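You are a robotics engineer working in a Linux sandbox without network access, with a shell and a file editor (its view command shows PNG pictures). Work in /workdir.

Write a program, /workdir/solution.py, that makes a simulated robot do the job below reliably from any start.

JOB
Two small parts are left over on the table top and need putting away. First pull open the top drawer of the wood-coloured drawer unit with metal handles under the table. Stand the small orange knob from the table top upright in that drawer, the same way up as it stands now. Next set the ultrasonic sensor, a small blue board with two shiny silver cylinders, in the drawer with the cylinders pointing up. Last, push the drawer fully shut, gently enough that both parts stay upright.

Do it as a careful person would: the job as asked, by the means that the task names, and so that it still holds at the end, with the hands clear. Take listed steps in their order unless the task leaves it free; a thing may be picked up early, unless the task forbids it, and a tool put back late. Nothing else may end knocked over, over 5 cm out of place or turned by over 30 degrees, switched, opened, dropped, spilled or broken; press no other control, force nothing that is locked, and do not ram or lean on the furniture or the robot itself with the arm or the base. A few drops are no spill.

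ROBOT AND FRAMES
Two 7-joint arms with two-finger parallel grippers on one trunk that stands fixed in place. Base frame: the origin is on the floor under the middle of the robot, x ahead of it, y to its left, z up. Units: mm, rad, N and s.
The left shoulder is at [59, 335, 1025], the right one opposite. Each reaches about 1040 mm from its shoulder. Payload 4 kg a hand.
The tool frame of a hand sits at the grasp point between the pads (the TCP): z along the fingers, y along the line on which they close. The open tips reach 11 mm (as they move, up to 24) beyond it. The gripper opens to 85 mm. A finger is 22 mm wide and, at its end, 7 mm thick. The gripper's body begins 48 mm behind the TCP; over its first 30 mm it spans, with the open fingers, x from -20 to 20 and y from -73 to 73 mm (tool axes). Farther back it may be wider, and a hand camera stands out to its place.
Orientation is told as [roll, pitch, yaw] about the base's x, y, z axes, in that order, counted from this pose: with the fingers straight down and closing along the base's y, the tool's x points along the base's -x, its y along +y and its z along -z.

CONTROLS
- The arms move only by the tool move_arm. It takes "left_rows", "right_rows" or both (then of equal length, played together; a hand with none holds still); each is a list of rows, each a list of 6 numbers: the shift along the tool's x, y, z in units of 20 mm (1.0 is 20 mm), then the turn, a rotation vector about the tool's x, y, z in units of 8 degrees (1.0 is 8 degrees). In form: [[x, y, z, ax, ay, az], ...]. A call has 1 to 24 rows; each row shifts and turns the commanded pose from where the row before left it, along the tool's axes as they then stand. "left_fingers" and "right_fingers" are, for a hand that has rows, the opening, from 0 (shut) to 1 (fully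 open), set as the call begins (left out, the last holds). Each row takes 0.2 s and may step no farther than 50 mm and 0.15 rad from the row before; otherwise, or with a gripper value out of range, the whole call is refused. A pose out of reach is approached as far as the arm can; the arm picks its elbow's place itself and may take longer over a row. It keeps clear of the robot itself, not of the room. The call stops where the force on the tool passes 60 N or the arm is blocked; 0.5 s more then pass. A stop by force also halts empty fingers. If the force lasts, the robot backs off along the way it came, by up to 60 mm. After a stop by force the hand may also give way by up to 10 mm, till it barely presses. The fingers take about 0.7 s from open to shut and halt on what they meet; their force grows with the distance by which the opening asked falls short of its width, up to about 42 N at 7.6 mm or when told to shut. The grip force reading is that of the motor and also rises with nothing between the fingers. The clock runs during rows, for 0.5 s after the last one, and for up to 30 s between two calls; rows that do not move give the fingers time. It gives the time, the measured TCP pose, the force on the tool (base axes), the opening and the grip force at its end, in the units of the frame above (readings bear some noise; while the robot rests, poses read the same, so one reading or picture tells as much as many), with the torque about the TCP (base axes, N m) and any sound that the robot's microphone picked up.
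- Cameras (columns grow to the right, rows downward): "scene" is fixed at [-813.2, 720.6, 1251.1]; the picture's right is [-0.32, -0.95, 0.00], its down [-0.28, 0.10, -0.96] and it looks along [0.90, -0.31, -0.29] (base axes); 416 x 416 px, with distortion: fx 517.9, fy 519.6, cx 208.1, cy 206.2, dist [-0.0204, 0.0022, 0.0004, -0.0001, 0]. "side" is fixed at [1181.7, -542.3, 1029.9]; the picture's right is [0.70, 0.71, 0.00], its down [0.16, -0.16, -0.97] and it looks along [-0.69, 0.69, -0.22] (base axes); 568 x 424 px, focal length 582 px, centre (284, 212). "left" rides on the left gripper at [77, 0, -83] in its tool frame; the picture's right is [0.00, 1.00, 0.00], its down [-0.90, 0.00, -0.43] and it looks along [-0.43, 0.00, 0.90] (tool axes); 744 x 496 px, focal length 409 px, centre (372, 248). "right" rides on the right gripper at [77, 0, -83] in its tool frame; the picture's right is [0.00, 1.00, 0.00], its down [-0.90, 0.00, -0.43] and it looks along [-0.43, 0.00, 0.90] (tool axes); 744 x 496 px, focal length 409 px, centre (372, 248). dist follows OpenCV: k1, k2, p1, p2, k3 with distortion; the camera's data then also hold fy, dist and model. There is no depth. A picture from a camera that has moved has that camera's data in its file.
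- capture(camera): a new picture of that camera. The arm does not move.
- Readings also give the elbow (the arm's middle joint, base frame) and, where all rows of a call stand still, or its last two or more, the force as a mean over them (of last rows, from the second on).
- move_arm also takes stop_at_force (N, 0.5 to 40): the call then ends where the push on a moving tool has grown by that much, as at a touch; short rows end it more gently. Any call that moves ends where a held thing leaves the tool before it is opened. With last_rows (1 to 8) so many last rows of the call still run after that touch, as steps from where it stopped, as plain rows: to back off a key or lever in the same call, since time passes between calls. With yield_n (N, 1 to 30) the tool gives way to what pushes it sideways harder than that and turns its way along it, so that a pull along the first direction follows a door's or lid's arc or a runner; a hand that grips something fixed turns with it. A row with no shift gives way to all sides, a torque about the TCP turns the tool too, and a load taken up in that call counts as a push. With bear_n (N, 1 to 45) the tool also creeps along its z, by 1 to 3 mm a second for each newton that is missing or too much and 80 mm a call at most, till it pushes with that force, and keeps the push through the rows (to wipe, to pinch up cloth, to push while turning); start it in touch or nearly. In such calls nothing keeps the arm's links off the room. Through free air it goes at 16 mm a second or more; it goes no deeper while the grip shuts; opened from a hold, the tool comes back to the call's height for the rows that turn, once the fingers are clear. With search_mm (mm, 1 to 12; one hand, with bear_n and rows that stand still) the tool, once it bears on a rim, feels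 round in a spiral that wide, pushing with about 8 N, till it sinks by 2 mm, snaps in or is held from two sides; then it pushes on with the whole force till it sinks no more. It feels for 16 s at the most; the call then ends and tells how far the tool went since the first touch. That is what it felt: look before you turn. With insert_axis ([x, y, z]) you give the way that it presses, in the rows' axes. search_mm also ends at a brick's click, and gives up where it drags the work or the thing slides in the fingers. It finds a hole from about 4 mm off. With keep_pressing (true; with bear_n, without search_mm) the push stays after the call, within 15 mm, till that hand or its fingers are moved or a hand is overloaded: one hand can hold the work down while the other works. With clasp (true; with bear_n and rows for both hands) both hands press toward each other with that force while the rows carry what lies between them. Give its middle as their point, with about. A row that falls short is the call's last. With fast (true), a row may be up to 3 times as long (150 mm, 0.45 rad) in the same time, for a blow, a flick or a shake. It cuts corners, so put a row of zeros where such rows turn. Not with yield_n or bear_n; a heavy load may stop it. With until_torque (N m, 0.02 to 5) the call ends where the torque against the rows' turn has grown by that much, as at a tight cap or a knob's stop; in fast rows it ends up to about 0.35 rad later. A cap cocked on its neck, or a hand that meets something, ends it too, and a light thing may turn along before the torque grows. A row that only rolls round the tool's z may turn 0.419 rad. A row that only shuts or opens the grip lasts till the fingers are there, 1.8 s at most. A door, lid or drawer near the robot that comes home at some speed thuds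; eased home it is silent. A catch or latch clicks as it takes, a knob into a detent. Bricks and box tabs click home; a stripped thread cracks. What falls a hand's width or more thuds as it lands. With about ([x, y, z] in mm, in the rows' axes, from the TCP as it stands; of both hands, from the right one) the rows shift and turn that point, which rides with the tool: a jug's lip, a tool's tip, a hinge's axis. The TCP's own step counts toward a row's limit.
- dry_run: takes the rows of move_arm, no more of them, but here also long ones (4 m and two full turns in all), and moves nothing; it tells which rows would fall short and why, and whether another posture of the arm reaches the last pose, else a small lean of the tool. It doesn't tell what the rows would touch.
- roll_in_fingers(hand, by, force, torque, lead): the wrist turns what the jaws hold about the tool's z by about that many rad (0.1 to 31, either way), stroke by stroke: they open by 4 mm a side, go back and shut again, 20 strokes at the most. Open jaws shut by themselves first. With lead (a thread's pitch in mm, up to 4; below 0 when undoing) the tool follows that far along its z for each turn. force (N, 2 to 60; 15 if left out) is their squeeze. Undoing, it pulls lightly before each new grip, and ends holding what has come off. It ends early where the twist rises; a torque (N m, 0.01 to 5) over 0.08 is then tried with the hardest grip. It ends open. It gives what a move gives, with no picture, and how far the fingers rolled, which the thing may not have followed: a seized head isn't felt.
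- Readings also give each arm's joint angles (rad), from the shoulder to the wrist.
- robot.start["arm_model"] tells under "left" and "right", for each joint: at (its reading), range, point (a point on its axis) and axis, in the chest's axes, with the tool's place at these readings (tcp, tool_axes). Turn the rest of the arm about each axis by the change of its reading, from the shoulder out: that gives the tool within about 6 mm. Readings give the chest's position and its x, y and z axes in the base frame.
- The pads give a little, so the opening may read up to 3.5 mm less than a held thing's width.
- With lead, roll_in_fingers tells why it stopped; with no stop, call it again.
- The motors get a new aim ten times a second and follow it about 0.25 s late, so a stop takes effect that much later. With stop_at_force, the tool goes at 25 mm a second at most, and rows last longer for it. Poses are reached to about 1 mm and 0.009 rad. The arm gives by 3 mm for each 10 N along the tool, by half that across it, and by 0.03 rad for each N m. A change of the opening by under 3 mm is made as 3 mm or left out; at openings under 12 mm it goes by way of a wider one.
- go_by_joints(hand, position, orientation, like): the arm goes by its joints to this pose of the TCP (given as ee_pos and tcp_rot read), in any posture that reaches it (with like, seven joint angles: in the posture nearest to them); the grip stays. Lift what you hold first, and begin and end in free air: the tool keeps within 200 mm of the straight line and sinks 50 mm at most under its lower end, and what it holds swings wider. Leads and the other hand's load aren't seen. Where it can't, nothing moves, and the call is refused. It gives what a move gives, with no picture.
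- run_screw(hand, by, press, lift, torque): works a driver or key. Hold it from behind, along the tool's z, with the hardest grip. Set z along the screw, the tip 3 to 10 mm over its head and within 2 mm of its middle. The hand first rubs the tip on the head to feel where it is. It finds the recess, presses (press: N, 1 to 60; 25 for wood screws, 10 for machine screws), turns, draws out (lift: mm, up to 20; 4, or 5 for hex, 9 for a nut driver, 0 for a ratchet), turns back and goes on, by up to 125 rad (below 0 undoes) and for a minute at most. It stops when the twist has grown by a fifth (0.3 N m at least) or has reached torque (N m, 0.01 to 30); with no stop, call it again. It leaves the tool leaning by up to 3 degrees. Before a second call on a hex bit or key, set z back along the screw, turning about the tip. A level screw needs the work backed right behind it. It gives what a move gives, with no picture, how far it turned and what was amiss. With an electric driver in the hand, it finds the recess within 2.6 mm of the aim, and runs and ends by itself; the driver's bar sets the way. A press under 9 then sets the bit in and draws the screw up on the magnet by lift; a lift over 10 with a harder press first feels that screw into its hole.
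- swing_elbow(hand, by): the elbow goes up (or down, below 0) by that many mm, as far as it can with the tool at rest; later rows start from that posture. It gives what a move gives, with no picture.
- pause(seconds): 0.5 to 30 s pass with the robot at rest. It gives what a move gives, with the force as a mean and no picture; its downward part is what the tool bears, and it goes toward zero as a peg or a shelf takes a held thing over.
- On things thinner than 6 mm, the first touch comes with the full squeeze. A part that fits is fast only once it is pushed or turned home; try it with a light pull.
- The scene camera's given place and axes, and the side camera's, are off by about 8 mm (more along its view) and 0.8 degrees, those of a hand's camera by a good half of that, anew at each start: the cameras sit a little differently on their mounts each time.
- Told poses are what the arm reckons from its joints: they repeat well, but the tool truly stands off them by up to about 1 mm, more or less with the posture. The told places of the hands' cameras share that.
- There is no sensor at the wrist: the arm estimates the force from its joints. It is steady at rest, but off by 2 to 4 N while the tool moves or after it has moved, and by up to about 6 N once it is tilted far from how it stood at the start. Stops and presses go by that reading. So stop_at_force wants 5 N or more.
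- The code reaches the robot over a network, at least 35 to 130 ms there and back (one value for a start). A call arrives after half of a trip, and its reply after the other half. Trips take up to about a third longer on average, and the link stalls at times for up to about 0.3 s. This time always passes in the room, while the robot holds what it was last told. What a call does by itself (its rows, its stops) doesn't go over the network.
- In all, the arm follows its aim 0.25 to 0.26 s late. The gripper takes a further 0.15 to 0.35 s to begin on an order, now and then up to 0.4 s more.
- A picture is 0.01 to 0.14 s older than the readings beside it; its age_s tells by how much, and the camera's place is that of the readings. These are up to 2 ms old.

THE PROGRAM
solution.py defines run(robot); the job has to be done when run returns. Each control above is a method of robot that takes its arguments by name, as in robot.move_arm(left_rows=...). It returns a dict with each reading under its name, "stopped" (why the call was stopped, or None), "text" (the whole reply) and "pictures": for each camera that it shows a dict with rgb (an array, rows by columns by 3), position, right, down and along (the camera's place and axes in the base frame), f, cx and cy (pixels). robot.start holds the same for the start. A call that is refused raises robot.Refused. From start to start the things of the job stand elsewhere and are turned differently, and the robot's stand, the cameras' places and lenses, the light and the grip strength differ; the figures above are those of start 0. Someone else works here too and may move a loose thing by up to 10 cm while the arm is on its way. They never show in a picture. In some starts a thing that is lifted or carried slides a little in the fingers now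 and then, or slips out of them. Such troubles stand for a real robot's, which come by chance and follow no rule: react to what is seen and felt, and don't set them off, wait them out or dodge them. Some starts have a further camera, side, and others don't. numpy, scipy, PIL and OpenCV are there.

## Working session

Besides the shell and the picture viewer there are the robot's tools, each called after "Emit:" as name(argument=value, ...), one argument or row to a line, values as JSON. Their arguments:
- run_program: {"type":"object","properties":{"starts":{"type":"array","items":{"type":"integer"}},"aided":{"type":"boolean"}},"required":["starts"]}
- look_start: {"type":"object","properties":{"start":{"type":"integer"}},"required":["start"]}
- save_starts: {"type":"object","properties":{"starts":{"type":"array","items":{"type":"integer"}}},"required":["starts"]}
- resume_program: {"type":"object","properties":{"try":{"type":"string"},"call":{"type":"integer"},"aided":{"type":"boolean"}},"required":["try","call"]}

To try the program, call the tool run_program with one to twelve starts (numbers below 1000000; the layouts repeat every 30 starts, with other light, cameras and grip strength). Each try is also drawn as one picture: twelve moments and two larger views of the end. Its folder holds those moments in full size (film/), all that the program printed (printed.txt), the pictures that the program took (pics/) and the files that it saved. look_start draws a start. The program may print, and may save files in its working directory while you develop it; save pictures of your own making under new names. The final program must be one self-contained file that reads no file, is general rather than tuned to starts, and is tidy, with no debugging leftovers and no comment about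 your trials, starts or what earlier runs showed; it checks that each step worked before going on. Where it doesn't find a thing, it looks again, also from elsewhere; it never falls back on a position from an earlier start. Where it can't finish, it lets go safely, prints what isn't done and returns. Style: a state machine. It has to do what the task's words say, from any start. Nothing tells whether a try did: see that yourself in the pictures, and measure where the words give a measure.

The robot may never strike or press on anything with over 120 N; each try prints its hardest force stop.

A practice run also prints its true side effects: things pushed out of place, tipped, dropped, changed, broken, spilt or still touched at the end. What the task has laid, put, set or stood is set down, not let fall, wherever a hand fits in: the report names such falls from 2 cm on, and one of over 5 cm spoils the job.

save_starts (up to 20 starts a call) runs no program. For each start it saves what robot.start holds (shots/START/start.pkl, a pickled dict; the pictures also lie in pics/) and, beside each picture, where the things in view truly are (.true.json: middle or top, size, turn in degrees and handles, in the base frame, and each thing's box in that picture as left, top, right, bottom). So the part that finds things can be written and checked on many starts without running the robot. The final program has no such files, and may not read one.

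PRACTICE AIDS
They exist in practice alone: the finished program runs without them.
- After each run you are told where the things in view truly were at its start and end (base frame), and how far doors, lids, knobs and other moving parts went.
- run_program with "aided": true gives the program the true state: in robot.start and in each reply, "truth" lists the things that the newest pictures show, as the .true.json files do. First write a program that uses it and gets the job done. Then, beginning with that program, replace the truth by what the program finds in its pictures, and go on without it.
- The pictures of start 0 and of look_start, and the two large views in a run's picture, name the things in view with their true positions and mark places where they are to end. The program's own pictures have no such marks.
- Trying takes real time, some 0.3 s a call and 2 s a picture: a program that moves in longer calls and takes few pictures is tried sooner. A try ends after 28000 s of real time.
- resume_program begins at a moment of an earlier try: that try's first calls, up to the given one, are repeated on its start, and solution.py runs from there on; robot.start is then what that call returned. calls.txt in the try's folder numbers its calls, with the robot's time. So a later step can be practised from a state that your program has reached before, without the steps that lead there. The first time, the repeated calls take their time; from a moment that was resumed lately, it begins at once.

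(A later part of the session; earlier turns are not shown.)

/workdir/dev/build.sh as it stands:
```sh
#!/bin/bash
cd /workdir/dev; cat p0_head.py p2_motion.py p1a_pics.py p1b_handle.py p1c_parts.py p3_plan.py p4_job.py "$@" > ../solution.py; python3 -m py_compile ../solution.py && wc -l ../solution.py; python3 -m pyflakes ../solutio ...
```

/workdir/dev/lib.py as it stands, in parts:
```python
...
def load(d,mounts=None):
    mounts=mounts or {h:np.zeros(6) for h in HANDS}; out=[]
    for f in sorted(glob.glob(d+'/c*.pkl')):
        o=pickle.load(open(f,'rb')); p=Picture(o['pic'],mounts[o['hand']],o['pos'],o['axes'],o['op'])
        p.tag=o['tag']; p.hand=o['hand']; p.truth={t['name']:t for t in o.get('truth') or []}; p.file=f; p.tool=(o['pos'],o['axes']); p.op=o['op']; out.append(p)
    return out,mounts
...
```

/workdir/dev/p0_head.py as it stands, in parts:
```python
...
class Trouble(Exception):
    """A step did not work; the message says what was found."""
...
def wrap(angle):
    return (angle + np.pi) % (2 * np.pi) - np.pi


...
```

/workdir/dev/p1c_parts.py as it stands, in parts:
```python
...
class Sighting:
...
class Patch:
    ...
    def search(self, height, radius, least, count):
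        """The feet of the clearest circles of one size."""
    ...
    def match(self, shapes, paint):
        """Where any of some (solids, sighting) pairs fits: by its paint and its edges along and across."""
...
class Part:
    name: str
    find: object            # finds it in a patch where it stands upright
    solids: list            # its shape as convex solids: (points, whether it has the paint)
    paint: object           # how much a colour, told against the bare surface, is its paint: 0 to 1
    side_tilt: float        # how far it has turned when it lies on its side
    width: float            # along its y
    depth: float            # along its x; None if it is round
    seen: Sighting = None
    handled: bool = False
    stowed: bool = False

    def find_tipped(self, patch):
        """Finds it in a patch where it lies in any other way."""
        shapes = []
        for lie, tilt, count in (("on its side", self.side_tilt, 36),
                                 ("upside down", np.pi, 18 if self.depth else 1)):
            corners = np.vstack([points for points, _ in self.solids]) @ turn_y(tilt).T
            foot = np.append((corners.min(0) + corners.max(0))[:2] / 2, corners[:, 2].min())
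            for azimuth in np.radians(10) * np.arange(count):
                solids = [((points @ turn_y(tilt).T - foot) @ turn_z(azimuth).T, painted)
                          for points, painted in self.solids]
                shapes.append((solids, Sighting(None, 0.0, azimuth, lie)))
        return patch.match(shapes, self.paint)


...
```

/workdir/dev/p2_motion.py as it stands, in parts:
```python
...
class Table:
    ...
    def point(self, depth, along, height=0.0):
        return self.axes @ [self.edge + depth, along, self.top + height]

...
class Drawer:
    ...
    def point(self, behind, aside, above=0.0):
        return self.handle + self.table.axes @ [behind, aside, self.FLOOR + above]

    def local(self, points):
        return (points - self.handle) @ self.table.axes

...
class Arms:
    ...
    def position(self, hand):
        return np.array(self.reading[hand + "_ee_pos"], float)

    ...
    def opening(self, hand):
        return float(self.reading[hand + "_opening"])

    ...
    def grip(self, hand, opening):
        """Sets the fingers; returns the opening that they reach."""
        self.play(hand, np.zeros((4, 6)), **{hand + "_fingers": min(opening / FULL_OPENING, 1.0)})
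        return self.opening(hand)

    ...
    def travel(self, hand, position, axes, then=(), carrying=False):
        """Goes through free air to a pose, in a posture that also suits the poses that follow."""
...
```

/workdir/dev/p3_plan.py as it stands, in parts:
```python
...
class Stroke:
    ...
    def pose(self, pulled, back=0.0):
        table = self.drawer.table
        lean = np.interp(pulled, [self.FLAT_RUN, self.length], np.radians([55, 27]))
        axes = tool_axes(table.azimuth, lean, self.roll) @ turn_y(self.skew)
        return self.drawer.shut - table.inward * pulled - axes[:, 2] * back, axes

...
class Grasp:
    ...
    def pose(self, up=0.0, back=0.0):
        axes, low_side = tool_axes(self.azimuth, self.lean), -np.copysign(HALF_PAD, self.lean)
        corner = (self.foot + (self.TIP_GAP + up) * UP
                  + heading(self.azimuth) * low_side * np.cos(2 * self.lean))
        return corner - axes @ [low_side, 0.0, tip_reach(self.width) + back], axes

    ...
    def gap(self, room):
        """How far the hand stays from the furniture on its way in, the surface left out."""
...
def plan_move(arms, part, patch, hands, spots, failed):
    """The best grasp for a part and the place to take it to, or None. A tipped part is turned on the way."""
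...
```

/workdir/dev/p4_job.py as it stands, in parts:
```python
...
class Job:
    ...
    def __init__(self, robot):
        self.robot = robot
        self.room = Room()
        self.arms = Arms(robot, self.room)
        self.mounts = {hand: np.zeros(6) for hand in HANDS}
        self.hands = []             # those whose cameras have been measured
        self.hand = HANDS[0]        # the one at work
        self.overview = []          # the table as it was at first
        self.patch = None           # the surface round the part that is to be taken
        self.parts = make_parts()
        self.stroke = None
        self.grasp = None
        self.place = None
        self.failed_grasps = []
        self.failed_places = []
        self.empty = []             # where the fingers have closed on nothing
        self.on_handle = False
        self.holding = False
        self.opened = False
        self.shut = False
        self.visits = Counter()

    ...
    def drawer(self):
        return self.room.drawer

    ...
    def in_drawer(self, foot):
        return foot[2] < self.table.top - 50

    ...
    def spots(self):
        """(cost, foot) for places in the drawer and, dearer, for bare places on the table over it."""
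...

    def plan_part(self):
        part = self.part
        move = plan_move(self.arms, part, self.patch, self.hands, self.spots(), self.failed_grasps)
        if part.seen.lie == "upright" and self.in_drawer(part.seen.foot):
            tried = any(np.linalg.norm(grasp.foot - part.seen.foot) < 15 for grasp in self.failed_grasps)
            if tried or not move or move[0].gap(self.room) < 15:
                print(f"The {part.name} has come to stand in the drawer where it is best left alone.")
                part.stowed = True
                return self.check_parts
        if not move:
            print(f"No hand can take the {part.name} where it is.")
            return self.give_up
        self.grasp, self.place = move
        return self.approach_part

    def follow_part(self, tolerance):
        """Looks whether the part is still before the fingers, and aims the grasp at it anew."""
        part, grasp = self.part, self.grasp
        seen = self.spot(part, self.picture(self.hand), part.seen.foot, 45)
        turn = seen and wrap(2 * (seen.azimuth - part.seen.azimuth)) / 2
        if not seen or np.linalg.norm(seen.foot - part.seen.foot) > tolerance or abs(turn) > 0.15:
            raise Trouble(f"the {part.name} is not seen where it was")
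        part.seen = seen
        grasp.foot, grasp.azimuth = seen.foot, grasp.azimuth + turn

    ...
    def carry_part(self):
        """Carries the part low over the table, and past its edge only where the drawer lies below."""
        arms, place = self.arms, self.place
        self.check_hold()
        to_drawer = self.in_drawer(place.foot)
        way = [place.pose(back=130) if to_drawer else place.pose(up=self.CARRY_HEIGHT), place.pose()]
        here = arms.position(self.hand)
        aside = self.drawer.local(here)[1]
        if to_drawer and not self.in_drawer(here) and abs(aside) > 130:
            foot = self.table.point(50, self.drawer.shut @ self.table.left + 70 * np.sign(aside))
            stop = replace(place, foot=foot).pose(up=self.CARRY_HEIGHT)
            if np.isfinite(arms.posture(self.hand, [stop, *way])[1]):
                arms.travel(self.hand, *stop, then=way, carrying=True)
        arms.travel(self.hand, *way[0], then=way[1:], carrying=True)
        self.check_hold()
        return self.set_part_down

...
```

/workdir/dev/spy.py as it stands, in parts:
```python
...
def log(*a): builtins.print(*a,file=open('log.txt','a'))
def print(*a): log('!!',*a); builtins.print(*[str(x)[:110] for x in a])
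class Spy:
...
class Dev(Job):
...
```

Emit:
run_program(
  starts=[30,31,33,35,37,38,58,59],
  aided=true,
)

```text
start 30: the program ran to its end; ended at 316 s after 118 calls; force stops 0; side effects: none; picture: runs/014_start30/film.png
truly, at the start (base frame, mm): top pedestal drawer middle [864.0, 554.0, 503.0], slid to 0.0 (shut 0.0, open 455.0); spare knob middle [518.0, 681.0, 767.0], turned -30.0 degrees; ultrasonic sensor middle [519.0, 529.0, 768.0], turned -41.0 degrees; steel parts dish middle [661.0, 753.0, 781.0], turned -45.0 degrees; test key middle [530.0, 893.0, 783.0], slid to -0.0 (shut 0.0, open 3.0); cross screwdriver middle [604.0, 881.0, 775.0], turned 41.0 degrees
truly, at the end (base frame, mm): top pedestal drawer middle [864.0, 554.0, 503.0], slid to 0.0 (shut 0.0, open 455.0); spare knob middle [857.0, 476.0, 498.0], turned -102.0 degrees; ultrasonic sensor middle [790.0, 544.0, 498.0], turned -6.0 degrees; steel parts dish middle [661.0, 753.0, 781.0], turned -45.0 degrees
truly, parts that move: top pedestal drawer slides from 0 (shut) to 455 (open) mm: 0 at the start, 0 to 339 on the way, 0 at the end; test key slides from 0 (shut) to 3 (open) mm: -0 at the start, -0 to -0 on the way, -0 at the end; kitchen scale tare button slides from 0 (shut) to 2 (open) mm: -0 at the start, -0 to -0 on the way, -0 at the end; fume fan switch turns from 11 (shut) to -11 (open) degrees: 11 at the start, 11 to 11 on the way, 11 at the end; fan rotor turns from 0 (shut) to 360 (open) degrees: 0 at the start, 0 to 0 on the way, 0 at the end; solder wire turns from 0 (shut) to 70 (open) degrees: 0 at the start, 0 to 0 on the way, 0 at the end; middle pedestal drawer slides from 0 (shut) to 455 (open) mm: 0 at the start, 0 to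 0 on the way, 0 at the end; speed dial turns from -120 (shut) to 120 (open) degrees: -120 at the start, -120 to -120 on the way, -120 at the end
carry_part: stopped (left hand): the held thing left the tool; the commanded pose is now the measured one
take_part: stopped in row 5 (left hand): the held thing left the tool; the commanded pose is now the measured 
The job is done.

start 31: the program ran to its end; ended at 281 s after 96 calls; force stops 0; side effects: none; picture: runs/014_start31/film.png
truly, at the start (base frame, mm): top pedestal drawer middle [953.0, -220.0, 503.0], slid to 0.0 (shut 0.0, open 455.0); spare knob middle [841.0, -63.0, 767.0], turned 163.0 degrees; ultrasonic sensor middle [760.0, -144.0, 768.0], turned -99.0 degrees; sponge middle [710.0, -510.0, 776.0]; pliers middle [768.0, -367.0, 768.0], turned -20.0 degrees; steel parts dish middle [950.0, 65.0, 781.0], turned -90.0 degrees
truly, at the end (base frame, mm): top pedestal drawer middle [953.0, -220.0, 503.0], slid to -0.0 (shut 0.0, open 455.0); spare knob middle [905.0, -170.0, 498.0], turned 161.0 degrees; ultrasonic sensor middle [908.0, -275.0, 498.0], turned -65.0 degrees; sponge middle [710.0, -510.0, 776.0]
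truly, parts that move: top pedestal drawer slides from 0 (shut) to 455 (open) mm: 0 at the start, 0 to 338.7 on the way, -0 at the end; test key slides from 0 (shut) to 3 (open) mm: -0 at the start, -0 to -0 on the way, -0 at the end; sprung contact slides from 0 (shut) to 3 (open) mm: 0 at the start, 0 to 0 on the way, 0 at the end; kitchen scale tare button slides from 0 (shut) to 2 (open) mm: -0 at the start, -0 to -0 on the way, -0 at the end; solder wire turns from 0 (shut) to 70 (open) degrees: 0 at the start, 0 to 0 on the way, 0 at the end; solder wire turns from 0 (shut) to 70 (open) degrees: 0 at the start, 0 to 0 on the way, 0 at the end; middle pedestal drawer slides from 0 (shut) to 455 (open) mm: 0 at the start, 0 to 0 on the way, 0 at the end; fume fan switch turns from 11 (shut) to -11 (open) degrees: 11 at the start, 11 to 11 on the way, 11 at the end
approach_part: the sensor is not seen where it was
The job is done.

start 33: the program ran to its end; ended at 266 s after 87 calls; force stops 0; side effects: none; picture: runs/014_start33/film.png
truly, at the start (base frame, mm): top pedestal drawer middle [1003.0, -170.0, 503.0], slid to 0.0 (shut 0.0, open 455.0); spare knob middle [744.0, 30.0, 767.0], turned 66.0 degrees; ultrasonic sensor middle [702.0, -212.0, 768.0], turned 134.0 degrees; sponge middle [760.0, -460.0, 776.0]; pliers middle [818.0, -318.0, 768.0], turned -20.0 degrees
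truly, at the end (base frame, mm): top pedestal drawer middle [1003.0, -170.0, 503.0], slid to 0.1 (shut 0.0, open 455.0); spare knob middle [942.0, -217.0, 498.0], turned 45.0 degrees; ultrasonic sensor middle [950.0, -121.0, 498.0], turned -160.0 degrees
truly, parts that move: top pedestal drawer slides from 0 (shut) to 455 (open) mm: 0 at the start, 0 to 340.8 on the way, 0.1 at the end; test key slides from 0 (shut) to 3 (open) mm: -0 at the start, -0 to -0 on the way, -0 at the end; sprung contact slides from 0 (shut) to 3 (open) mm: 0 at the start, 0 to 0 on the way, 0 at the end; kitchen scale tare button slides from 0 (shut) to 2 (open) mm: -0 at the start, -0 to -0 on the way, -0 at the end; solder wire turns from 0 (shut) to 70 (open) degrees: 0 at the start, 0 to 0 on the way, 0 at the end; solder wire turns from 0 (shut) to 70 (open) degrees: 0 at the start, 0 to 0 on the way, 0 at the end; middle pedestal drawer slides from 0 (shut) to 455 (open) mm: 0 at the start, 0 to 0 on the way, 0 at the end; speed dial turns from -120 (shut) to 120 (open) degrees: -120 at the start, -120 to -120 on the way, -120 at the end
The job is done.

start 35: the program ran to its end; ended at 311 s after 92 calls; force stops 0; side effects: none; picture: runs/014_start35/film.png
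truly, at the start (base frame, mm): spare knob middle [817.0, 77.0, 767.0], turned -175.0 degrees; ultrasonic sensor middle [674.0, -36.0, 768.0], turned 46.0 degrees; sponge middle [660.0, -360.0, 776.0]; pliers middle [718.0, -218.0, 768.0], turned -20.0 degrees; kitchen scale tare button middle [754.0, -405.0, 779.0], slid to -0.0 (shut 0.0, open 2.0); kitchen scale middle [840.0, -350.0, 769.0], turned -90.0 degrees
truly, at the end (base frame, mm): top pedestal drawer middle [903.0, -70.0, 503.0], slid to 0.0 (shut 0.0, open 455.0); spare knob middle [810.0, -145.0, 498.0], turned 151.0 degrees; ultrasonic sensor middle [813.0, -19.0, 498.0], turned 53.0 degrees
truly, parts that move: kitchen scale tare button slides from 0 (shut) to 2 (open) mm: -0 at the start, -0 to -0 on the way, -0 at the end; test key slides from 0 (shut) to 3 (open) mm: -0 at the start, -0 to -0 on the way, -0 at the end; run key slides from 0 (shut) to 3 (open) mm: -0 at the start, -0 to -0 on the way, -0 at the end; speed dial turns from -120 (shut) to 120 (open) degrees: -120 at the start, -120 to -120 on the way, -120 at the end; servo dial turns from -120 (shut) to 120 (open) degrees: -120 at the start, -120 to -120 on the way, -120 at the end; solder wire turns from 0 (shut) to 70 (open) degrees: 0 at the start, 0 to 0 on the way, 0 at the end; solder wire turns from 0 (shut) to 70 (open) degrees: 0 at the start, 0 to 0 on the way, 0 at the end; solder wire turns from 0 (shut) to 70 (open) degrees: 0 at the start, 0 to 0 on the way, 0 at the end
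The job is done.

start 37: the program ran to its end; ended at 394 s after 150 calls; force stops 0; side effects: none; picture: runs/014_start37/film.png
truly, at the start (base frame, mm): top pedestal drawer middle [971.0, 235.0, 503.0], slid to 0.0 (shut 0.0, open 455.0); spare knob middle [707.0, 303.0, 767.0], turned -159.0 degrees; ultrasonic sensor middle [661.0, 108.0, 768.0], turned -26.0 degrees; steel parts dish middle [767.0, 435.0, 781.0], turned -45.0 degrees
truly, at the end (base frame, mm): top pedestal drawer middle [970.0, 235.0, 503.0], slid to 0.3 (shut 0.0, open 455.0); spare knob middle [954.0, 145.0, 498.0], turned 156.0 degrees; ultrasonic sensor middle [875.0, 207.0, 498.0], turned 11.0 degrees; battery lead middle [451.0, 731.0, 762.0]; ribbon end middle [524.0, 718.0, 763.0], turned to -0.0 degrees (shut 0.0, open 75.0); ribbon end middle [534.0, 707.0, 763.0], turned to -0.0 degrees (shut 0.0, open 75.0); 9 volt battery middle [413.0, 799.0, 768.0], turned -45.0 degrees; AA battery middle [382.0, 824.0, 767.0], turned 45.0 degrees; AA battery middle [372.0, 834.0, 767.0], turned 45.0 degrees; AA battery middle [362.0, 844.0, 767.0], turned 45.0 degrees; cell tester middle [631.0, 606.0, 776.0], turned -45.0 degrees; AA battery middle [352.0, 854.0, 767.0], turned 45.0 degrees; servo lead middle [512.0, 814.0, 768.0]; servo middle [524.0, 821.0, 766.0], turned -45.0 degrees; ribbon end middle [599.0, 772.0, 763.0], turned to 0.0 degrees (shut 0.0, open 75.0); motor shield middle [426.0, 899.0, 770.0], turned -45.0 degrees
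truly, parts that move: top pedestal drawer slides from 0 (shut) to 455 (open) mm: 0 at the start, 0 to 338.3 on the way, 0.3 at the end; speed dial turns from -120 (shut) to 120 (open) degrees: -120 at the start, -120 to -120 on the way, -120 at the end; servo dial turns from -120 (shut) to 120 (open) degrees: -120 at the start, -120 to -120 on the way, -120 at the end; fan rotor turns from 0 (shut) to 360 (open) degrees: 0 at the start, 0 to 0 on the way, 0 at the end; solder wire turns from 0 (shut) to 70 (open) degrees: 0 at the start, 0 to 0 on the way, 0 at the end; fume fan switch turns from 11 (shut) to -11 (open) degrees: 11 at the start, 11 to 11 on the way, 11 at the end; ribbon end turns from 0 (shut) to 75 (open) degrees: 0 at the start, 0 to 0 on the way, 0 at the end; test key slides from 0 (shut) to 3 (open) mm: -0 at the start, -0 to -0 on the way, -0 at the end
carry_part: stopped (left hand): the held thing left the tool; the commanded pose is now the measured one
carry_part: stopped (left hand): the held thing left the tool; the commanded pose is now the measured one
carry_part: stopped (left hand): the held thing left the tool; the commanded pose is now the measured one
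set_part_down: the sensor did not come to stand
The sensor has come to stand in the drawer where it is best left alone.
The job is done.

start 38: the program ran to its end; ended at 411 s after 130 calls; force stops 0; side effects: none; picture: runs/014_start38/film.png
truly, at the start (base frame, mm): top pedestal drawer middle [953.0, -220.0, 503.0], slid to 0.0 (shut 0.0, open 455.0); spare knob middle [742.0, 90.0, 767.0], turned -8.0 degrees; ultrasonic sensor middle [660.0, 5.0, 768.0], turned -71.0 degrees; pliers middle [768.0, -368.0, 768.0], turned -20.0 degrees; sponge middle [710.0, -510.0, 776.0]
truly, at the end (base frame, mm): top pedestal drawer middle [953.0, -220.0, 503.0], slid to 0.0 (shut 0.0, open 455.0); spare knob middle [893.0, -270.0, 498.0], turned -39.0 degrees; ultrasonic sensor middle [933.0, -191.0, 498.0], turned 136.0 degrees; sponge middle [710.0, -510.0, 776.0]
truly, parts that move: top pedestal drawer slides from 0 (shut) to 455 (open) mm: 0 at the start, 0 to 338.5 on the way, 0 at the end; sprung contact slides from 0 (shut) to 3 (open) mm: 0 at the start, 0 to 0 on the way, 0 at the end; test key slides from 0 (shut) to 3 (open) mm: -0 at the start, -0 to -0 on the way, -0 at the end; solder wire turns from 0 (shut) to 70 (open) degrees: 0 at the start, 0 to 0 on the way, 0 at the end; solder wire turns from 0 (shut) to 70 (open) degrees: 0 at the start, 0 to 0 on the way, 0 at the end; middle pedestal drawer slides from 0 (shut) to 455 (open) mm: 0 at the start, 0 to 0 on the way, 0 at the end; speed dial turns from -120 (shut) to 120 (open) degrees: -120 at the start, -120 to -120 on the way, -120 at the end; servo dial turns from -120 (shut) to 120 (open) degrees: -120 at the start, -120 to -120 on the way, -120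 at the end
carry_part: stopped (right hand): the held thing left the tool; the commanded pose is now the measured one
The job is done.

start 58: the program ran to its end; ended at 274 s after 91 calls; force stops 0; side effects: none; picture: runs/014_start58/film.png
truly, at the start (base frame, mm): top pedestal drawer middle [1053.0, -170.0, 503.0], slid to 0.0 (shut 0.0, open 455.0); spare knob middle [746.0, 180.0, 767.0], turned 81.0 degrees; ultrasonic sensor middle [841.0, 87.0, 768.0], turned -153.0 degrees; pliers middle [868.0, -317.0, 768.0], turned -20.0 degrees
truly, at the end (base frame, mm): top pedestal drawer middle [1053.0, -170.0, 503.0], slid to 0.0 (shut 0.0, open 455.0); spare knob middle [991.0, -118.0, 498.0], turned 36.0 degrees; ultrasonic sensor middle [991.0, -212.0, 498.0], turned 118.0 degrees
truly, parts that move: top pedestal drawer slides from 0 (shut) to 455 (open) mm: 0 at the start, 0 to 335.2 on the way, 0 at the end; test key slides from 0 (shut) to 3 (open) mm: -0 at the start, -0 to -0 on the way, -0 at the end; sprung contact slides from 0 (shut) to 3 (open) mm: 0 at the start, 0 to 0 on the way, 0 at the end; ribbon end turns from 0 (shut) to 75 (open) degrees: -0 at the start, -0 to -0 on the way, -0 at the end; ribbon end turns from 0 (shut) to 75 (open) degrees: -0 at the start, -0 to -0 on the way, -0 at the end; kitchen scale tare button slides from 0 (shut) to 2 (open) mm: -0 at the start, -0 to -0 on the way, -0 at the end; solder wire turns from 0 (shut) to 70 (open) degrees: 0 at the start, 0 to 0 on the way, 0 at the end; solder wire turns from 0 (shut) to 70 (open) degrees: 0 at the start, 0 to 0 on the way, 0 at the end
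The job is done.

start 59: the program ran to its end; ended at 235 s after 84 calls; force stops 0; side effects: none; picture: runs/014_start59/film.png
truly, at the start (base frame, mm): top pedestal drawer middle [864.0, 625.0, 503.0], slid to 0.0 (shut 0.0, open 455.0); spare knob middle [507.0, 789.0, 767.0], turned 96.0 degrees; ultrasonic sensor middle [732.0, 478.0, 768.0], turned 118.0 degrees; wire offcut middle [650.0, 818.0, 775.0], turned -59.0 degrees; wire offcut middle [661.0, 824.0, 775.0], turned -47.0 degrees; steel parts dish middle [661.0, 824.0, 781.0], turned -45.0 degrees; wire offcut middle [671.0, 831.0, 775.0], turned -35.0 degrees; soldering tile middle [799.0, 707.0, 763.0], turned -43.0 degrees; pliers middle [838.0, 390.0, 768.0], turned 25.0 degrees; solder reel middle [882.0, 634.0, 773.0], turned -45.0 degrees; cross screwdriver middle [604.0, 951.0, 775.0], turned 41.0 degrees
truly, at the end (base frame, mm): top pedestal drawer middle [864.0, 625.0, 503.0], slid to 0.0 (shut 0.0, open 455.0); spare knob middle [854.0, 547.0, 498.0], turned 48.0 degrees; ultrasonic sensor middle [780.0, 616.0, 498.0], turned -174.0 degrees
truly, parts that move: top pedestal drawer slides from 0 (shut) to 455 (open) mm: 0 at the start, 0 to 338.4 on the way, 0 at the end; kitchen scale tare button slides from 0 (shut) to 2 (open) mm: -0 at the start, -0 to -0 on the way, -0 at the end; fume fan switch turns from 11 (shut) to -11 (open) degrees: 11 at the start, 11 to 11 on the way, 11 at the end; fan rotor turns from 0 (shut) to 360 (open) degrees: 0 at the start, 0 to 0 on the way, 0 at the end; solder wire turns from 0 (shut) to 70 (open) degrees: 0 at the start, 0 to 0 on the way, 0 at the end; middle pedestal drawer slides from 0 (shut) to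 455 (open) mm: 0 at the start, 0 to 0 on the way, 0 at the end; speed dial turns from -120 (shut) to 120 (open) degrees: -120 at the start, -120 to -120 on the way, -120 at the end; servo dial turns from -120 (shut) to 120 (open) degrees: -120 at the start, -120 to -120 on the way, -120 at the end
The job is done.
```

```bash
cd /workdir/dev && cat > rep.py <<'E'
import sys,glob,pickle,re
for d in sorted(glob.glob(f'/workdir/runs/{sys.argv[1]}_start*')):
    last={}
    for f in sorted(glob.glob(d+'/c*.pkl')):
        for t in pickle.load(open(f,'rb')).get('truth') or []:
            if t['name'] in('spare knob','ultrasonic sensor'): last[t['name'][-6:]]=(t.get('tilt'),t['centre'][2])
    L=open(d+'/log.txt').read().split('\n'); print(d[14:],last,'refused',sum('REFUSED' in l for l in L),'maxcpu',max(float(l.split()[1]) for l in L if l.startswith('   cpu')))
    prev=''
    for l in L:
        if re.match(r'\s+\d+ (go|mo)',l): prev=l
        if l.startswith('!!') and 'job is done' not in l: print('    ',l[3:70],'@',re.search(r'\[.*?\]',prev).group(0))
        if len(sys.argv)>2 and re.match('STATE (approach|set_part|open)',l): print('      ',l[6:])
        if 'spot' in l and re.search('side|down',l): print('     ',l)
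E
python3 rep.py 014 v
```

```text
014_start30 {'e knob': (0, 498.0), 'sensor': (0, 498.0)} refused 1 maxcpu 7.7
       open_drawer ('left', 2, 0, 340, array([694.3, 386.7, 513.7]))
       approach_part ('left', [517.0, 683.0, 761.0], 38, 25, 20.0, 'gap', 31)
     carry_part: stopped (left hand): the held thing left the tool; the  @ [638.8, 433.1, 835.1]
       approach_part ('left', [664.0, 447.0, 761.0], 11, 25, 20.0, 'gap', 31)
       set_part_down ('left', [620.0, 236.0, 488.0], -9, 25, 20.0, 'gap', 31)
       approach_part ('left', [516.0, 534.0, 761.0], -40, 25, 43.0, 'gap', 31)
     take_part: stopped in row 5 (left hand): the held thing left the to @ [511.9, 538.4, 827.7]
       approach_part ('left', [518.0, 536.0, 761.0], 319, 25, 43.0, 'gap', 31)
       set_part_down ('left', [548.0, 306.0, 488.0], -3, 25, 43.0, 'gap', 31)
014_start31 {'e knob': (0, 498.0), 'sensor': (0, 498.0)} refused 1 maxcpu 9.1
       open_drawer ('right', -2, -0.3, 340, array([ 714.2, -219.5,  514.7]))
       approach_part ('right', [840.0, -63.0, 760.0], 19, 25, 20.0, 'gap', 31)
       set_part_down ('right', [568.0, -170.0, 489.0], 18, 25, 20.0, 'gap', 31)
       approach_part ('right', [761.0, -139.0, 760.0], 82, 25, 43.0, 'gap', 31)
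     approach_part: the sensor is not seen where it was @ [759.1, -151.7, 813.7]
       approach_part ('right', [807.0, -226.0, 760.0], -4, 25, 18.0, 'gap', 31)
       set_part_down ('right', [568.0, -270.0, 489.0], 27, 25, 18.0, 'gap', 31)
014_start33 {'e knob': (0, 498.0), 'sensor': (0, 498.0)} refused 0 maxcpu 16.1
       open_drawer ('right', -2, 0, 340, array([ 762.4, -169.6,  515.9]))
       approach_part ('left', [743.0, 30.0, 761.0], -24, 25, 20.0, 'gap', 31)
       set_part_down ('left', [601.0, -219.0, 490.0], -45, 25, 20.0, 'gap', 31)
       approach_part ('right', [704.0, -215.0, 761.0], 313, 25, 43.0, 'gap', 31)
       set_part_down ('right', [616.0, -119.0, 490.0], 21, 25, 43.0, 'gap', 31)
014_start35 {'e knob': (0, 498.0), 'sensor': (0, 498.0)} refused 1 maxcpu 24.9
       open_drawer ('right', 2, 0, 280, array([664.5, -70.4, 514.7]))
       approach_part ('left', [817.0, 76.0, 760.0], 1, 25, 20.0, 'gap', 31)
       set_part_down ('left', [534.0, -145.0, 489.0], -45, 25, 20.0, 'gap', 11)
       approach_part ('right', [671.0, -38.0, 760.0], 46, 25, 43.0, 'gap', 31)
       set_part_down ('right', [534.0, -20.0, 489.0], 53, 25, 43.0, 'gap', 11)
014_start37 {'e knob': (0, 498.0), 'sensor': (0, 498.0)} refused 1 maxcpu 10.2
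       open_drawer ('right', -2, 0, 340, array([803.3,  66.7, 513. ]))
       approach_part ('left', [707.0, 303.0, 760.0], -2, 25, 20.0, 'gap', 31)
     carry_part: stopped (left hand): the held thing left the tool; the  @ [716.9, 184.7, 828.6]
       approach_part ('left', [732.0, 236.0, 760.0], -8, 25, 20.0, 'gap', 31)
     carry_part: stopped (left hand): the held thing left the tool; the  @ [724.2, 161.2, 829.1]
       approach_part ('left', [742.0, 177.0, 760.0], -13, 25, 20.0, 'gap', 31)
       set_part_down ('left', [714.0, -92.0, 487.0], -33, 25, 20.0, 'gap', 31)
       approach_part ('left', [657.0, 110.0, 760.0], 244, 25, 18.0, 'gap', 31)
     carry_part: stopped (left hand): the held thing left the tool; the  @ [601.5, -11.3, 649.1]
       approach_part ('right', [628.0, -24.0, 487.0], 77, 10, 43.0, 'gap', 28)
       set_part_down ('right', [633.0, -32.0, 487.0], 7, 10, 43.0, 'gap', 27)
     set_part_down: the sensor did not come to stand @ [628.2, -32.8, 532.9]
     The sensor has come to stand in the drawer where it is best left al @ [602.4, -47.3, 598.8]
014_start38 {'e knob': (0, 498.0), 'sensor': (0, 498.0)} refused 0 maxcpu 15.1
       open_drawer ('right', -2, -0.3, 340, array([ 713.7, -221.1,  515.4]))
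       approach_part ('left', [743.0, 89.0, 760.0], -19, 25, 20.0, 'gap', 31)
       set_part_down ('left', [554.0, -271.0, 489.0], -51, 25, 20.0, 'gap', 31)
       approach_part ('right', [658.0, 10.0, 760.0], 18, 25, 18.0, 'gap', 31)
     carry_part: stopped (right hand): the held thing left the tool; the @ [664.7, -152.7, 829.6]
         spot sensor [ 665. -152.  760.] ([677.9, -136.3, 760.1], 0.44, 90, 'on its side')
         spot sensor [ 678. -136.  760.] ([676.9, -137.3, 760.1], 0.44, 90, 'on its side')
       approach_part ('left', [677.0, -137.0, 760.0], 90, -30, 43.0, 'gap', 31)
       set_part_down ('left', [599.0, -196.0, 489.0], -44, 40, 43.0, 'gap', 31)
       approach_part ('left', [599.0, -196.0, 489.0], 313, 40, 43.0, 'gap', 31)
       set_part_down ('left', [599.0, -196.0, 489.0], -44, 40, 43.0, 'gap', 31)
014_start58 {'e knob': (0, 498.0), 'sensor': (0, 498.0)} refused 0 maxcpu 10.5
       open_drawer ('right', 2, 0, 340, array([ 816.4, -170.5,  513.7]))
       approach_part ('left', [746.0, 179.0, 759.0], 8, 25, 20.0, 'gap', 31)
       set_part_down ('left', [658.0, -121.0, 488.0], -37, 25, 20.0, 'gap', 31)
       approach_part ('left', [844.0, 88.0, 759.0], 27, 35, 43.0, 'gap', 31)
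       set_part_down ('left', [658.0, -221.0, 488.0], -63, 35, 43.0, 'gap', 31)
014_start59 {'e knob': (0, 498.0), 'sensor': (0, 498.0)} refused 0 maxcpu 7.9
       open_drawer ('left', 2, 0, 340, array([694.7, 456.3, 514.9]))
       approach_part ('left', [506.0, 788.0, 760.0], 46, 25, 20.0, 'gap', 31)
       set_part_down ('left', [618.0, 307.0, 489.0], -2, 25, 20.0, 'gap', 31)
       approach_part ('left', [733.0, 474.0, 760.0], -61, 25, 43.0, 'gap', 31)
       set_part_down ('left', [547.0, 378.0, 489.0], 6, 25, 43.0, 'gap', 31)
```

```bash
cd /workdir && grep -n -B22 -A22 "did not come to stand" runs/014_start37/log.txt | grep -v cpu | sed 's/ q \[.*\] dq//' | cut -c1-190; grep -h REFUSED runs/014*/log.txt | cut -c1-200
```

```text
211-   113 go r 306.7 [622.8, -45.0, 621.6] F [1.8, 0.4, -2.7] op 30.0 0.0 0.02  
212-   114 mo r 308.5 [622.8, -45.3, 621.6] F [1.8, 0.4, -2.8] op 65.0 0.1   
213-   pic 24
214-   spot sensor [628. -24. 487.] ([628.9, -25.2, 487.0], 0.75, -101, 'upright')
215-   116 mo r 310.4 [628.3, -30.4, 541.4] F [1.6, 1.2, 0.8] op 65.0 0.0   
216-   pic 25
217-   spot sensor [629. -25. 487.] ([628.2, -26.5, 487.0], 0.59, -102, 'upright')
219-STATE take_part 
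220-   118 mo r 314.7 [628.2, -31.0, 509.8] F [-0.6, 0.8, 1.6] op 65.0 0.1  stopped in row 18 (right hand): the force on the tool changed by as much as was asked; the 
221-   119 mo r 315.5 [626.8, -30.1, 517.1] F [-1.1, 2.9, -2.3] op 65.0 0.1   
222-   120 mo r 317.5 [627.3, -30.4, 517.2] F [-0.6, -0.2, -3.6] op 43.7 38.1   
223-   121 mo r 318.9 [626.9, -29.8, 553.4] F [1.5, 0.6, -2.6] op 43.7 38.6   
225-STATE carry_part 
226-   122 go r 323.6 [590.1, -47.0, 592.9] F [0.3, 1.8, -2.9] op 43.7 39.0 0.02  
227-   123 go r 326.4 [607.7, -35.1, 642.3] F [-0.3, 1.9, -1.1] op 43.7 38.5 0.0  
229-STATE set_part_down ('right', [633.0, -32.0, 487.0], 7, 10, 43.0, 'gap', 27)
230-   124 mo r 328.6 [628.4, -32.8, 532.9] F [-0.8, 0.1, -1.5] op 42.2 0.0   
231-   125 mo r 329.1 [628.2, -32.8, 532.9] F [-0.8, 0.2, -1.5] op 32.3 0.0  stopped in row 1 (right hand): the held thing left the tool; the commanded pose is now the 
233:!! set_part_down: the sensor did not come to stand
234-STATE recover 
235-   126 mo r 330.5 [628.2, -32.8, 533.0] F [0.2, 0.1, 0.1] op 0.0 30.7   
236-   127 mo r 332.1 [615.8, -35.2, 601.6] F [-0.6, 1.8, -3.6] op 0.0 30.8   
238-STATE find_part 
239-   128 go r 334.4 [643.5, -75.3, 598.8] F [-1.2, 1.2, -2.8] op 0.0 30.9 0.13  
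240-   129 mo r 336.6 [643.5, -75.1, 599.0] F [-1.3, 1.2, -2.8] op 69.9 0.0   
241-   pic 26
242-   spot sensor [674. -62. 487.] ([631.4, -31.5, 487.0], 0.76, 11, 'upright')
243-   131 go r 337.9 [602.4, -47.3, 598.8] F [0.0, 0.4, -2.3] op 69.9 0.0 0.01  
244-   pic 27
245-   spot sensor [631. -31. 487.] ([632.4, -32.5, 487.0], 0.85, -169, 'upright')
247-STATE plan_part 
248-!! The sensor has come to stand in the drawer where it is best left alone.
250-STATE check_parts 
251-   pic 28
252-   spot knob [716. -93. 487.] ([717.9, -96.0, 487.0], 0.58, 0, 'upright')
253-   spot sensor [632. -32. 487.] ([632.2, -32.5, 487.0], 0.82, 12, 'upright')
255-STATE shut_drawer 
   REFUSED go_by_joints it found no way there; nothing moved [608.467269137382, 405.26572061576644, 828.4654196135722] [0.49954483649200127, 0.9610807959127726, 1.1596884619928904, 1.908057295713253, 
   REFUSED go_by_joints it found no way there; nothing moved [663.1989918992347, -151.8028493580642, 830.0579957944914] [0.923072148356943, 1.1166436771035153, 1.2524039988032747, 1.6483472718269874, 
   REFUSED go_by_joints it found no way there; nothing moved [615.4492206253852, 4.8133493783280015, 829.7902398258459] [0.9960307428108498, 0.9905179179967131, 0.9866509489786914, 1.570674788435666, 
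   REFUSED go_by_joints it found no way there; nothing moved [672.91471827099, -240.07887658855995, 846.7668497774276] [0.49912837164756274, 1.0564564284369946, -0.3755531165471024, 1.2719233690785037
```

```bash
cd /workdir/dev && python3 - <<'E'
s=open('p4_job.py').read()
a=s.index('    def plan_part(self'); b=s.index('    def follow_part')
s=s[:a]+'''    def plan_part(self):
        """Chooses the next move. A part that fell upright into the drawer is set down anew if that is safe."""
        part = self.part
        standing = part.seen.lie == "upright" and self.in_drawer(part.seen.foot)
        move = None
        if not standing or (part.fell and not self.failed_grasps):
            move = plan_move(self.arms, part, self.patch, self.hands, self.spots(), self.failed_grasps)
        if standing and (not move or move[0].gap(self.room) < 15):
            part.stowed = True
            return self.check_parts
        if not move:
            print(f"No hand can take the {part.name} where it is.")
            return self.give_up
        self.grasp, self.place = move
        return self.approach_part

'''+s[b:]
s=s.replace('''        to_drawer = self.in_drawer(place.foot)
        way = [place.pose(back=130) if to_drawer else place.pose(up=self.CARRY_HEIGHT), place.pose()]
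        here = arms.position(self.hand)
        aside = self.drawer.local(here)[1]
        if to_drawer and not self.in_drawer(here) and abs(aside) > 130:
''','''        here = arms.position(self.hand)
        descending = self.in_drawer(place.foot) and not self.in_drawer(here)
        way = [place.pose(back=130) if descending else place.pose(up=self.CARRY_HEIGHT), place.pose()]
        aside = self.drawer.local(here)[1]
        if descending and abs(aside) > 130:
''')
s=s.replace('''        self.holding = False
        part.seen = Sighting(place.foot, 0.0)''','''        self.holding = part.fell = False
        part.seen = Sighting(place.foot, 0.0)''')
s=s.replace('''            self.holding = False
            below =''','''            self.holding, self.part.fell = False, True
            below =''')
open('p4_job.py','w').write(s)
s=open('p1c_parts.py').read()
s=s.replace("    handled: bool = False\n","    handled: bool = False\n    fell: bool = False\n")
open('p1c_parts.py','w').write(s)
E
cat > drop.py <<'E'
class Drop(Dev):
    """dev: lets the part fall from a random height over the drawer, a few times for each part"""
    drops=Counter(); rng=None
    def set_part_down(s):
        part=s.part; s.rng=s.rng or np.random.default_rng(int(abs(s.place.foot[0])*1000))
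        if s.drops[part.name]<DROPS and part.seen.lie=='upright' and s.in_drawer(s.place.foot):
            s.drops[part.name]+=1; s.visits.clear()
            try:
                p=replace(s.place,foot=s.drawer.point(s.rng.uniform(140,200),s.rng.uniform(-90,90)),lean=s.place.lean+s.rng.uniform(-.3,.3)).pose(up=s.rng.uniform(150,310))
                s.arms.travel(s.hand,*p,carrying=True)
            except Trouble as t: log('drop travel',t)
            log('DROP',part.name,s.drawer.local(s.arms.position(s.hand)).round()); s.arms.grip(s.hand,s.arms.opening(s.hand)+8)
            raise Trouble('dropped')
        return Dev.set_part_down(s)
    def plan_part(s):
        part=s.part; t=[t for t in s.robot.truth if part.name in t['name']]
        if t and part.handled: log('TRUE',part.name,s.drawer.local(np.array(t[0]['centre'])).round(),'tilt',t[0]['tilt'],'yaw',t[0]['yaw'],'seen',part.seen.lie,round(part.seen.score,2),round(float(np.degrees(wrap(part.seen.azimuth)))),(part.seen.foot-t[0]['centre']).round()[:2])
        if part.fell and part.seen.lie=='upright' and s.in_drawer(part.seen.foot) and s.drops[part.name]<DROPS:
            m=plan_move(s.arms,part,s.patch,s.hands,s.spots(),s.failed_grasps)
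            if m and len(s.failed_grasps)<2: s.grasp,s.place=m; return s.approach_part
            log('NOMOVE')
        return Dev.plan_part(s)
    def give_up(s):
        log('GIVEUP',[(t['name'],s.drawer.local(np.array(t['centre'])).round(),t.get('tilt')) for t in s.robot.truth if t['name'] in('spare knob','ultrasonic sensor')])
        if len(s.parts)==2 and s.part is s.parts[0]: s.parts=s.parts[1:]; s.failed_grasps=[]; return s.find_part
        return Dev.give_up(s)
DROPS=3
def run(robot):
    try: Drop(Spy(robot)).run()
    except Exception: log(traceback.format_exc()); raise
def print(*a): log('!!',*a)
E
./build.sh spy.py drop.py
```

```text
1547 ../solution.py
```

Emit:
run_program(
  starts=[42,43,44,47,49],
  aided=true,
)

```text
start 42: the program ran to its end; ended at 1084 s after 316 calls; force stops 0; side effects: range sensor was dropped, not set down; spare knob was dropped, not set down; picture: runs/015_start42/film.png
truly, at the start (base frame, mm): top pedestal drawer middle [1053.0, -120.0, 503.0], slid to 0.0 (shut 0.0, open 455.0); spare knob middle [823.0, -182.0, 767.0], turned 48.0 degrees; ultrasonic sensor middle [770.0, 152.0, 768.0], turned 77.0 degrees; sponge middle [810.0, -410.0, 776.0]; pliers middle [868.0, -267.0, 768.0], turned -20.0 degrees
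truly, at the end (base frame, mm): top pedestal drawer middle [1053.0, -120.0, 503.0], slid to -0.0 (shut 0.0, open 455.0); spare knob middle [1012.0, -69.0, 498.0], turned -153.0 degrees; ultrasonic sensor middle [1009.0, -166.0, 498.0], turned 116.0 degrees
truly, parts that move: top pedestal drawer slides from 0 (shut) to 455 (open) mm: 0 at the start, 0 to 344.4 on the way, -0 at the end; test key slides from 0 (shut) to 3 (open) mm: -0 at the start, -0 to -0 on the way, -0 at the end; sprung contact slides from 0 (shut) to 3 (open) mm: 0 at the start, 0 to 0 on the way, 0 at the end; kitchen scale tare button slides from 0 (shut) to 2 (open) mm: -0 at the start, -0 to -0 on the way, -0 at the end; solder wire turns from 0 (shut) to 70 (open) degrees: 0 at the start, 0 to 0 on the way, 0 at the end; solder wire turns from 0 (shut) to 70 (open) degrees: 0 at the start, 0 to 0 on the way, 0 at the end; middle pedestal drawer slides from 0 (shut) to 455 (open) mm: 0 at the start, 0 to 0 on the way, 0 at the end; fume fan switch turns from 11 (shut) to -11 (open) degrees: 11 at the start, 11 to 11 on the way, 11 at the end

start 43: the program ran to its end; ended at 489 s after 170 calls; force stops 0; side effects: spare knob tipped; spare knob was dropped, not set down; range sensor was dropped, not set down; picture: runs/015_start43/film.png
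truly, at the start (base frame, mm): top pedestal drawer middle [1053.0, -170.0, 503.0], slid to 0.0 (shut 0.0, open 455.0); spare knob middle [805.0, -206.0, 767.0], turned 54.0 degrees; ultrasonic sensor middle [860.0, -139.0, 768.0], turned 120.0 degrees; sponge middle [810.0, -460.0, 776.0]; pliers middle [868.0, -318.0, 768.0], turned -20.0 degrees; kitchen scale tare button middle [904.0, -505.0, 779.0], slid to -0.0 (shut 0.0, open 2.0)
truly, at the end (base frame, mm): top pedestal drawer middle [1053.0, -170.0, 503.0], slid to 0.0 (shut 0.0, open 455.0); spare knob middle [1037.0, -18.0, 500.0], turned -105.0 degrees; ultrasonic sensor middle [1001.0, -115.0, 498.0], turned 144.0 degrees
truly, parts that move: top pedestal drawer slides from 0 (shut) to 455 (open) mm: 0 at the start, 0 to 339.5 on the way, 0 at the end; kitchen scale tare button slides from 0 (shut) to 2 (open) mm: -0 at the start, -0 to -0 on the way, -0 at the end; test key slides from 0 (shut) to 3 (open) mm: -0 at the start, -0 to -0 on the way, -0 at the end; sprung contact slides from 0 (shut) to 3 (open) mm: 0 at the start, 0 to 0 on the way, 0 at the end; solder wire turns from 0 (shut) to 70 (open) degrees: 0 at the start, 0 to 0 on the way, 0 at the end; solder wire turns from 0 (shut) to 70 (open) degrees: 0 at the start, 0 to 0 on the way, 0 at the end; middle pedestal drawer slides from 0 (shut) to 455 (open) mm: 0 at the start, 0 to 0 on the way, 0 at the end; fume fan switch turns from 11 (shut) to -11 (open) degrees: 11 at the start, 11 to 11 on the way, 11 at the end

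start 44: the program ran to its end; ended at 769 s after 220 calls; force stops 0; side effects: range sensor tipped; spare knob was dropped, not set down; spare knob was let fall 16 cm into its place; picture: runs/015_start44/film.png
truly, at the start (base frame, mm): top pedestal drawer middle [1003.0, -170.0, 503.0], slid to 0.0 (shut 0.0, open 455.0); spare knob middle [752.0, -170.0, 767.0], turned -57.0 degrees; ultrasonic sensor middle [897.0, -76.0, 768.0], turned 87.0 degrees; sponge middle [760.0, -460.0, 776.0]
truly, at the end (base frame, mm): top pedestal drawer middle [665.0, -170.0, 503.0], slid to 337.3 (shut 0.0, open 455.0); spare knob middle [635.0, -120.0, 498.0], turned 129.0 degrees; top pedestal drawer inside top [726.0, -170.0, 490.0], turned -90.0 degrees; ultrasonic sensor middle [581.0, -124.0, 498.0], turned -114.0 degrees
truly, parts that move: top pedestal drawer slides from 0 (shut) to 455 (open) mm: 0 at the start, 0 to 337.5 on the way, 337.3 at the end; test key slides from 0 (shut) to 3 (open) mm: -0 at the start, -0 to -0 on the way, -0 at the end; sprung contact slides from 0 (shut) to 3 (open) mm: 0 at the start, 0 to 0 on the way, 0 at the end; ribbon end turns from 0 (shut) to 75 (open) degrees: -0 at the start, -0 to -0 on the way, -0 at the end; kitchen scale tare button slides from 0 (shut) to 2 (open) mm: -0 at the start, -0 to -0 on the way, -0 at the end; solder wire turns from 0 (shut) to 70 (open) degrees: 0 at the start, 0 to 0 on the way, 0 at the end; solder wire turns from 0 (shut) to 70 (open) degrees: 0 at the start, 0 to 0 on the way, 0 at the end; middle pedestal drawer slides from 0 (shut) to 455 (open) mm: 0 at the start, 0 to 0 on the way, 0 at the end

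start 47: the program ran to its end; ended at 762 s after 219 calls; force stops 0; side effects: range sensor was dropped, not set down; spare knob was dropped, not set down; picture: runs/015_start47/film.png
truly, at the start (base frame, mm): top pedestal drawer middle [1053.0, -170.0, 503.0], slid to 0.0 (shut 0.0, open 455.0); spare knob middle [885.0, 182.0, 767.0], turned -96.0 degrees; ultrasonic sensor middle [861.0, -224.0, 768.0], turned -85.0 degrees
truly, at the end (base frame, mm): top pedestal drawer middle [1053.0, -170.0, 503.0], slid to 0.0 (shut 0.0, open 455.0); spare knob middle [1026.0, -119.0, 498.0], turned -177.0 degrees; ultrasonic sensor middle [1006.0, -215.0, 498.0], turned 111.0 degrees
truly, parts that move: top pedestal drawer slides from 0 (shut) to 455 (open) mm: 0 at the start, 0 to 339.7 on the way, 0 at the end; test key slides from 0 (shut) to 3 (open) mm: -0 at the start, -0 to -0 on the way, -0 at the end; sprung contact slides from 0 (shut) to 3 (open) mm: 0 at the start, 0 to 0 on the way, 0 at the end; ribbon end turns from 0 (shut) to 75 (open) degrees: -0 at the start, -0 to -0 on the way, -0 at the end; ribbon end turns from 0 (shut) to 75 (open) degrees: -0 at the start, -0 to -0 on the way, -0 at the end; servo dial turns from -120 (shut) to 120 (open) degrees: -120 at the start, -120 to -120 on the way, -120 at the end; kitchen scale tare button slides from 0 (shut) to 2 (open) mm: -0 at the start, -0 to -0 on the way, -0 at the end; solder wire turns from 0 (shut) to 70 (open) degrees: 0 at the start, 0 to 0 on the way, 0 at the end

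start 49: the program ran to its end; ended at 638 s after 173 calls; force stops 0; side effects: spare knob tipped; spare knob was dropped, not set down; range sensor was dropped, not set down; picture: runs/015_start49/film.png
truly, at the start (base frame, mm): top pedestal drawer middle [1003.0, -120.0, 503.0], slid to 0.0 (shut 0.0, open 455.0); spare knob middle [737.0, -123.0, 767.0], turned -107.0 degrees; ultrasonic sensor middle [843.0, -99.0, 768.0], turned 85.0 degrees; sponge middle [760.0, -410.0, 776.0]; pliers middle [818.0, -267.0, 768.0], turned -20.0 degrees; kitchen scale tare button middle [854.0, -455.0, 779.0], slid to -0.0 (shut 0.0, open 2.0)
truly, at the end (base frame, mm): top pedestal drawer middle [1003.0, -120.0, 503.0], slid to 0.0 (shut 0.0, open 455.0); spare knob middle [1140.0, 32.0, 500.0], turned -135.0 degrees; ultrasonic sensor middle [955.0, -166.0, 498.0], turned 115.0 degrees
truly, parts that move: top pedestal drawer slides from 0 (shut) to 455 (open) mm: 0 at the start, 0 to 335.1 on the way, 0 at the end; kitchen scale tare button slides from 0 (shut) to 2 (open) mm: -0 at the start, -0 to -0 on the way, -0 at the end; test key slides from 0 (shut) to 3 (open) mm: -0 at the start, -0 to -0 on the way, -0 at the end; sprung contact slides from 0 (shut) to 3 (open) mm: 0 at the start, 0 to 0 on the way, 0 at the end; ribbon end turns from 0 (shut) to 75 (open) degrees: -0 at the start, -0 to -0 on the way, -0 at the end; ribbon end turns from 0 (shut) to 75 (open) degrees: -0 at the start, -0 to -0 on the way, -0 at the end; servo dial turns from -120 (shut) to 120 (open) degrees: -120 at the start, -120 to -120 on the way, -120 at the end; solder wire turns from 0 (shut) to 70 (open) degrees: 0 at the start, 0 to 0 on the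 way, 0 at the end
```

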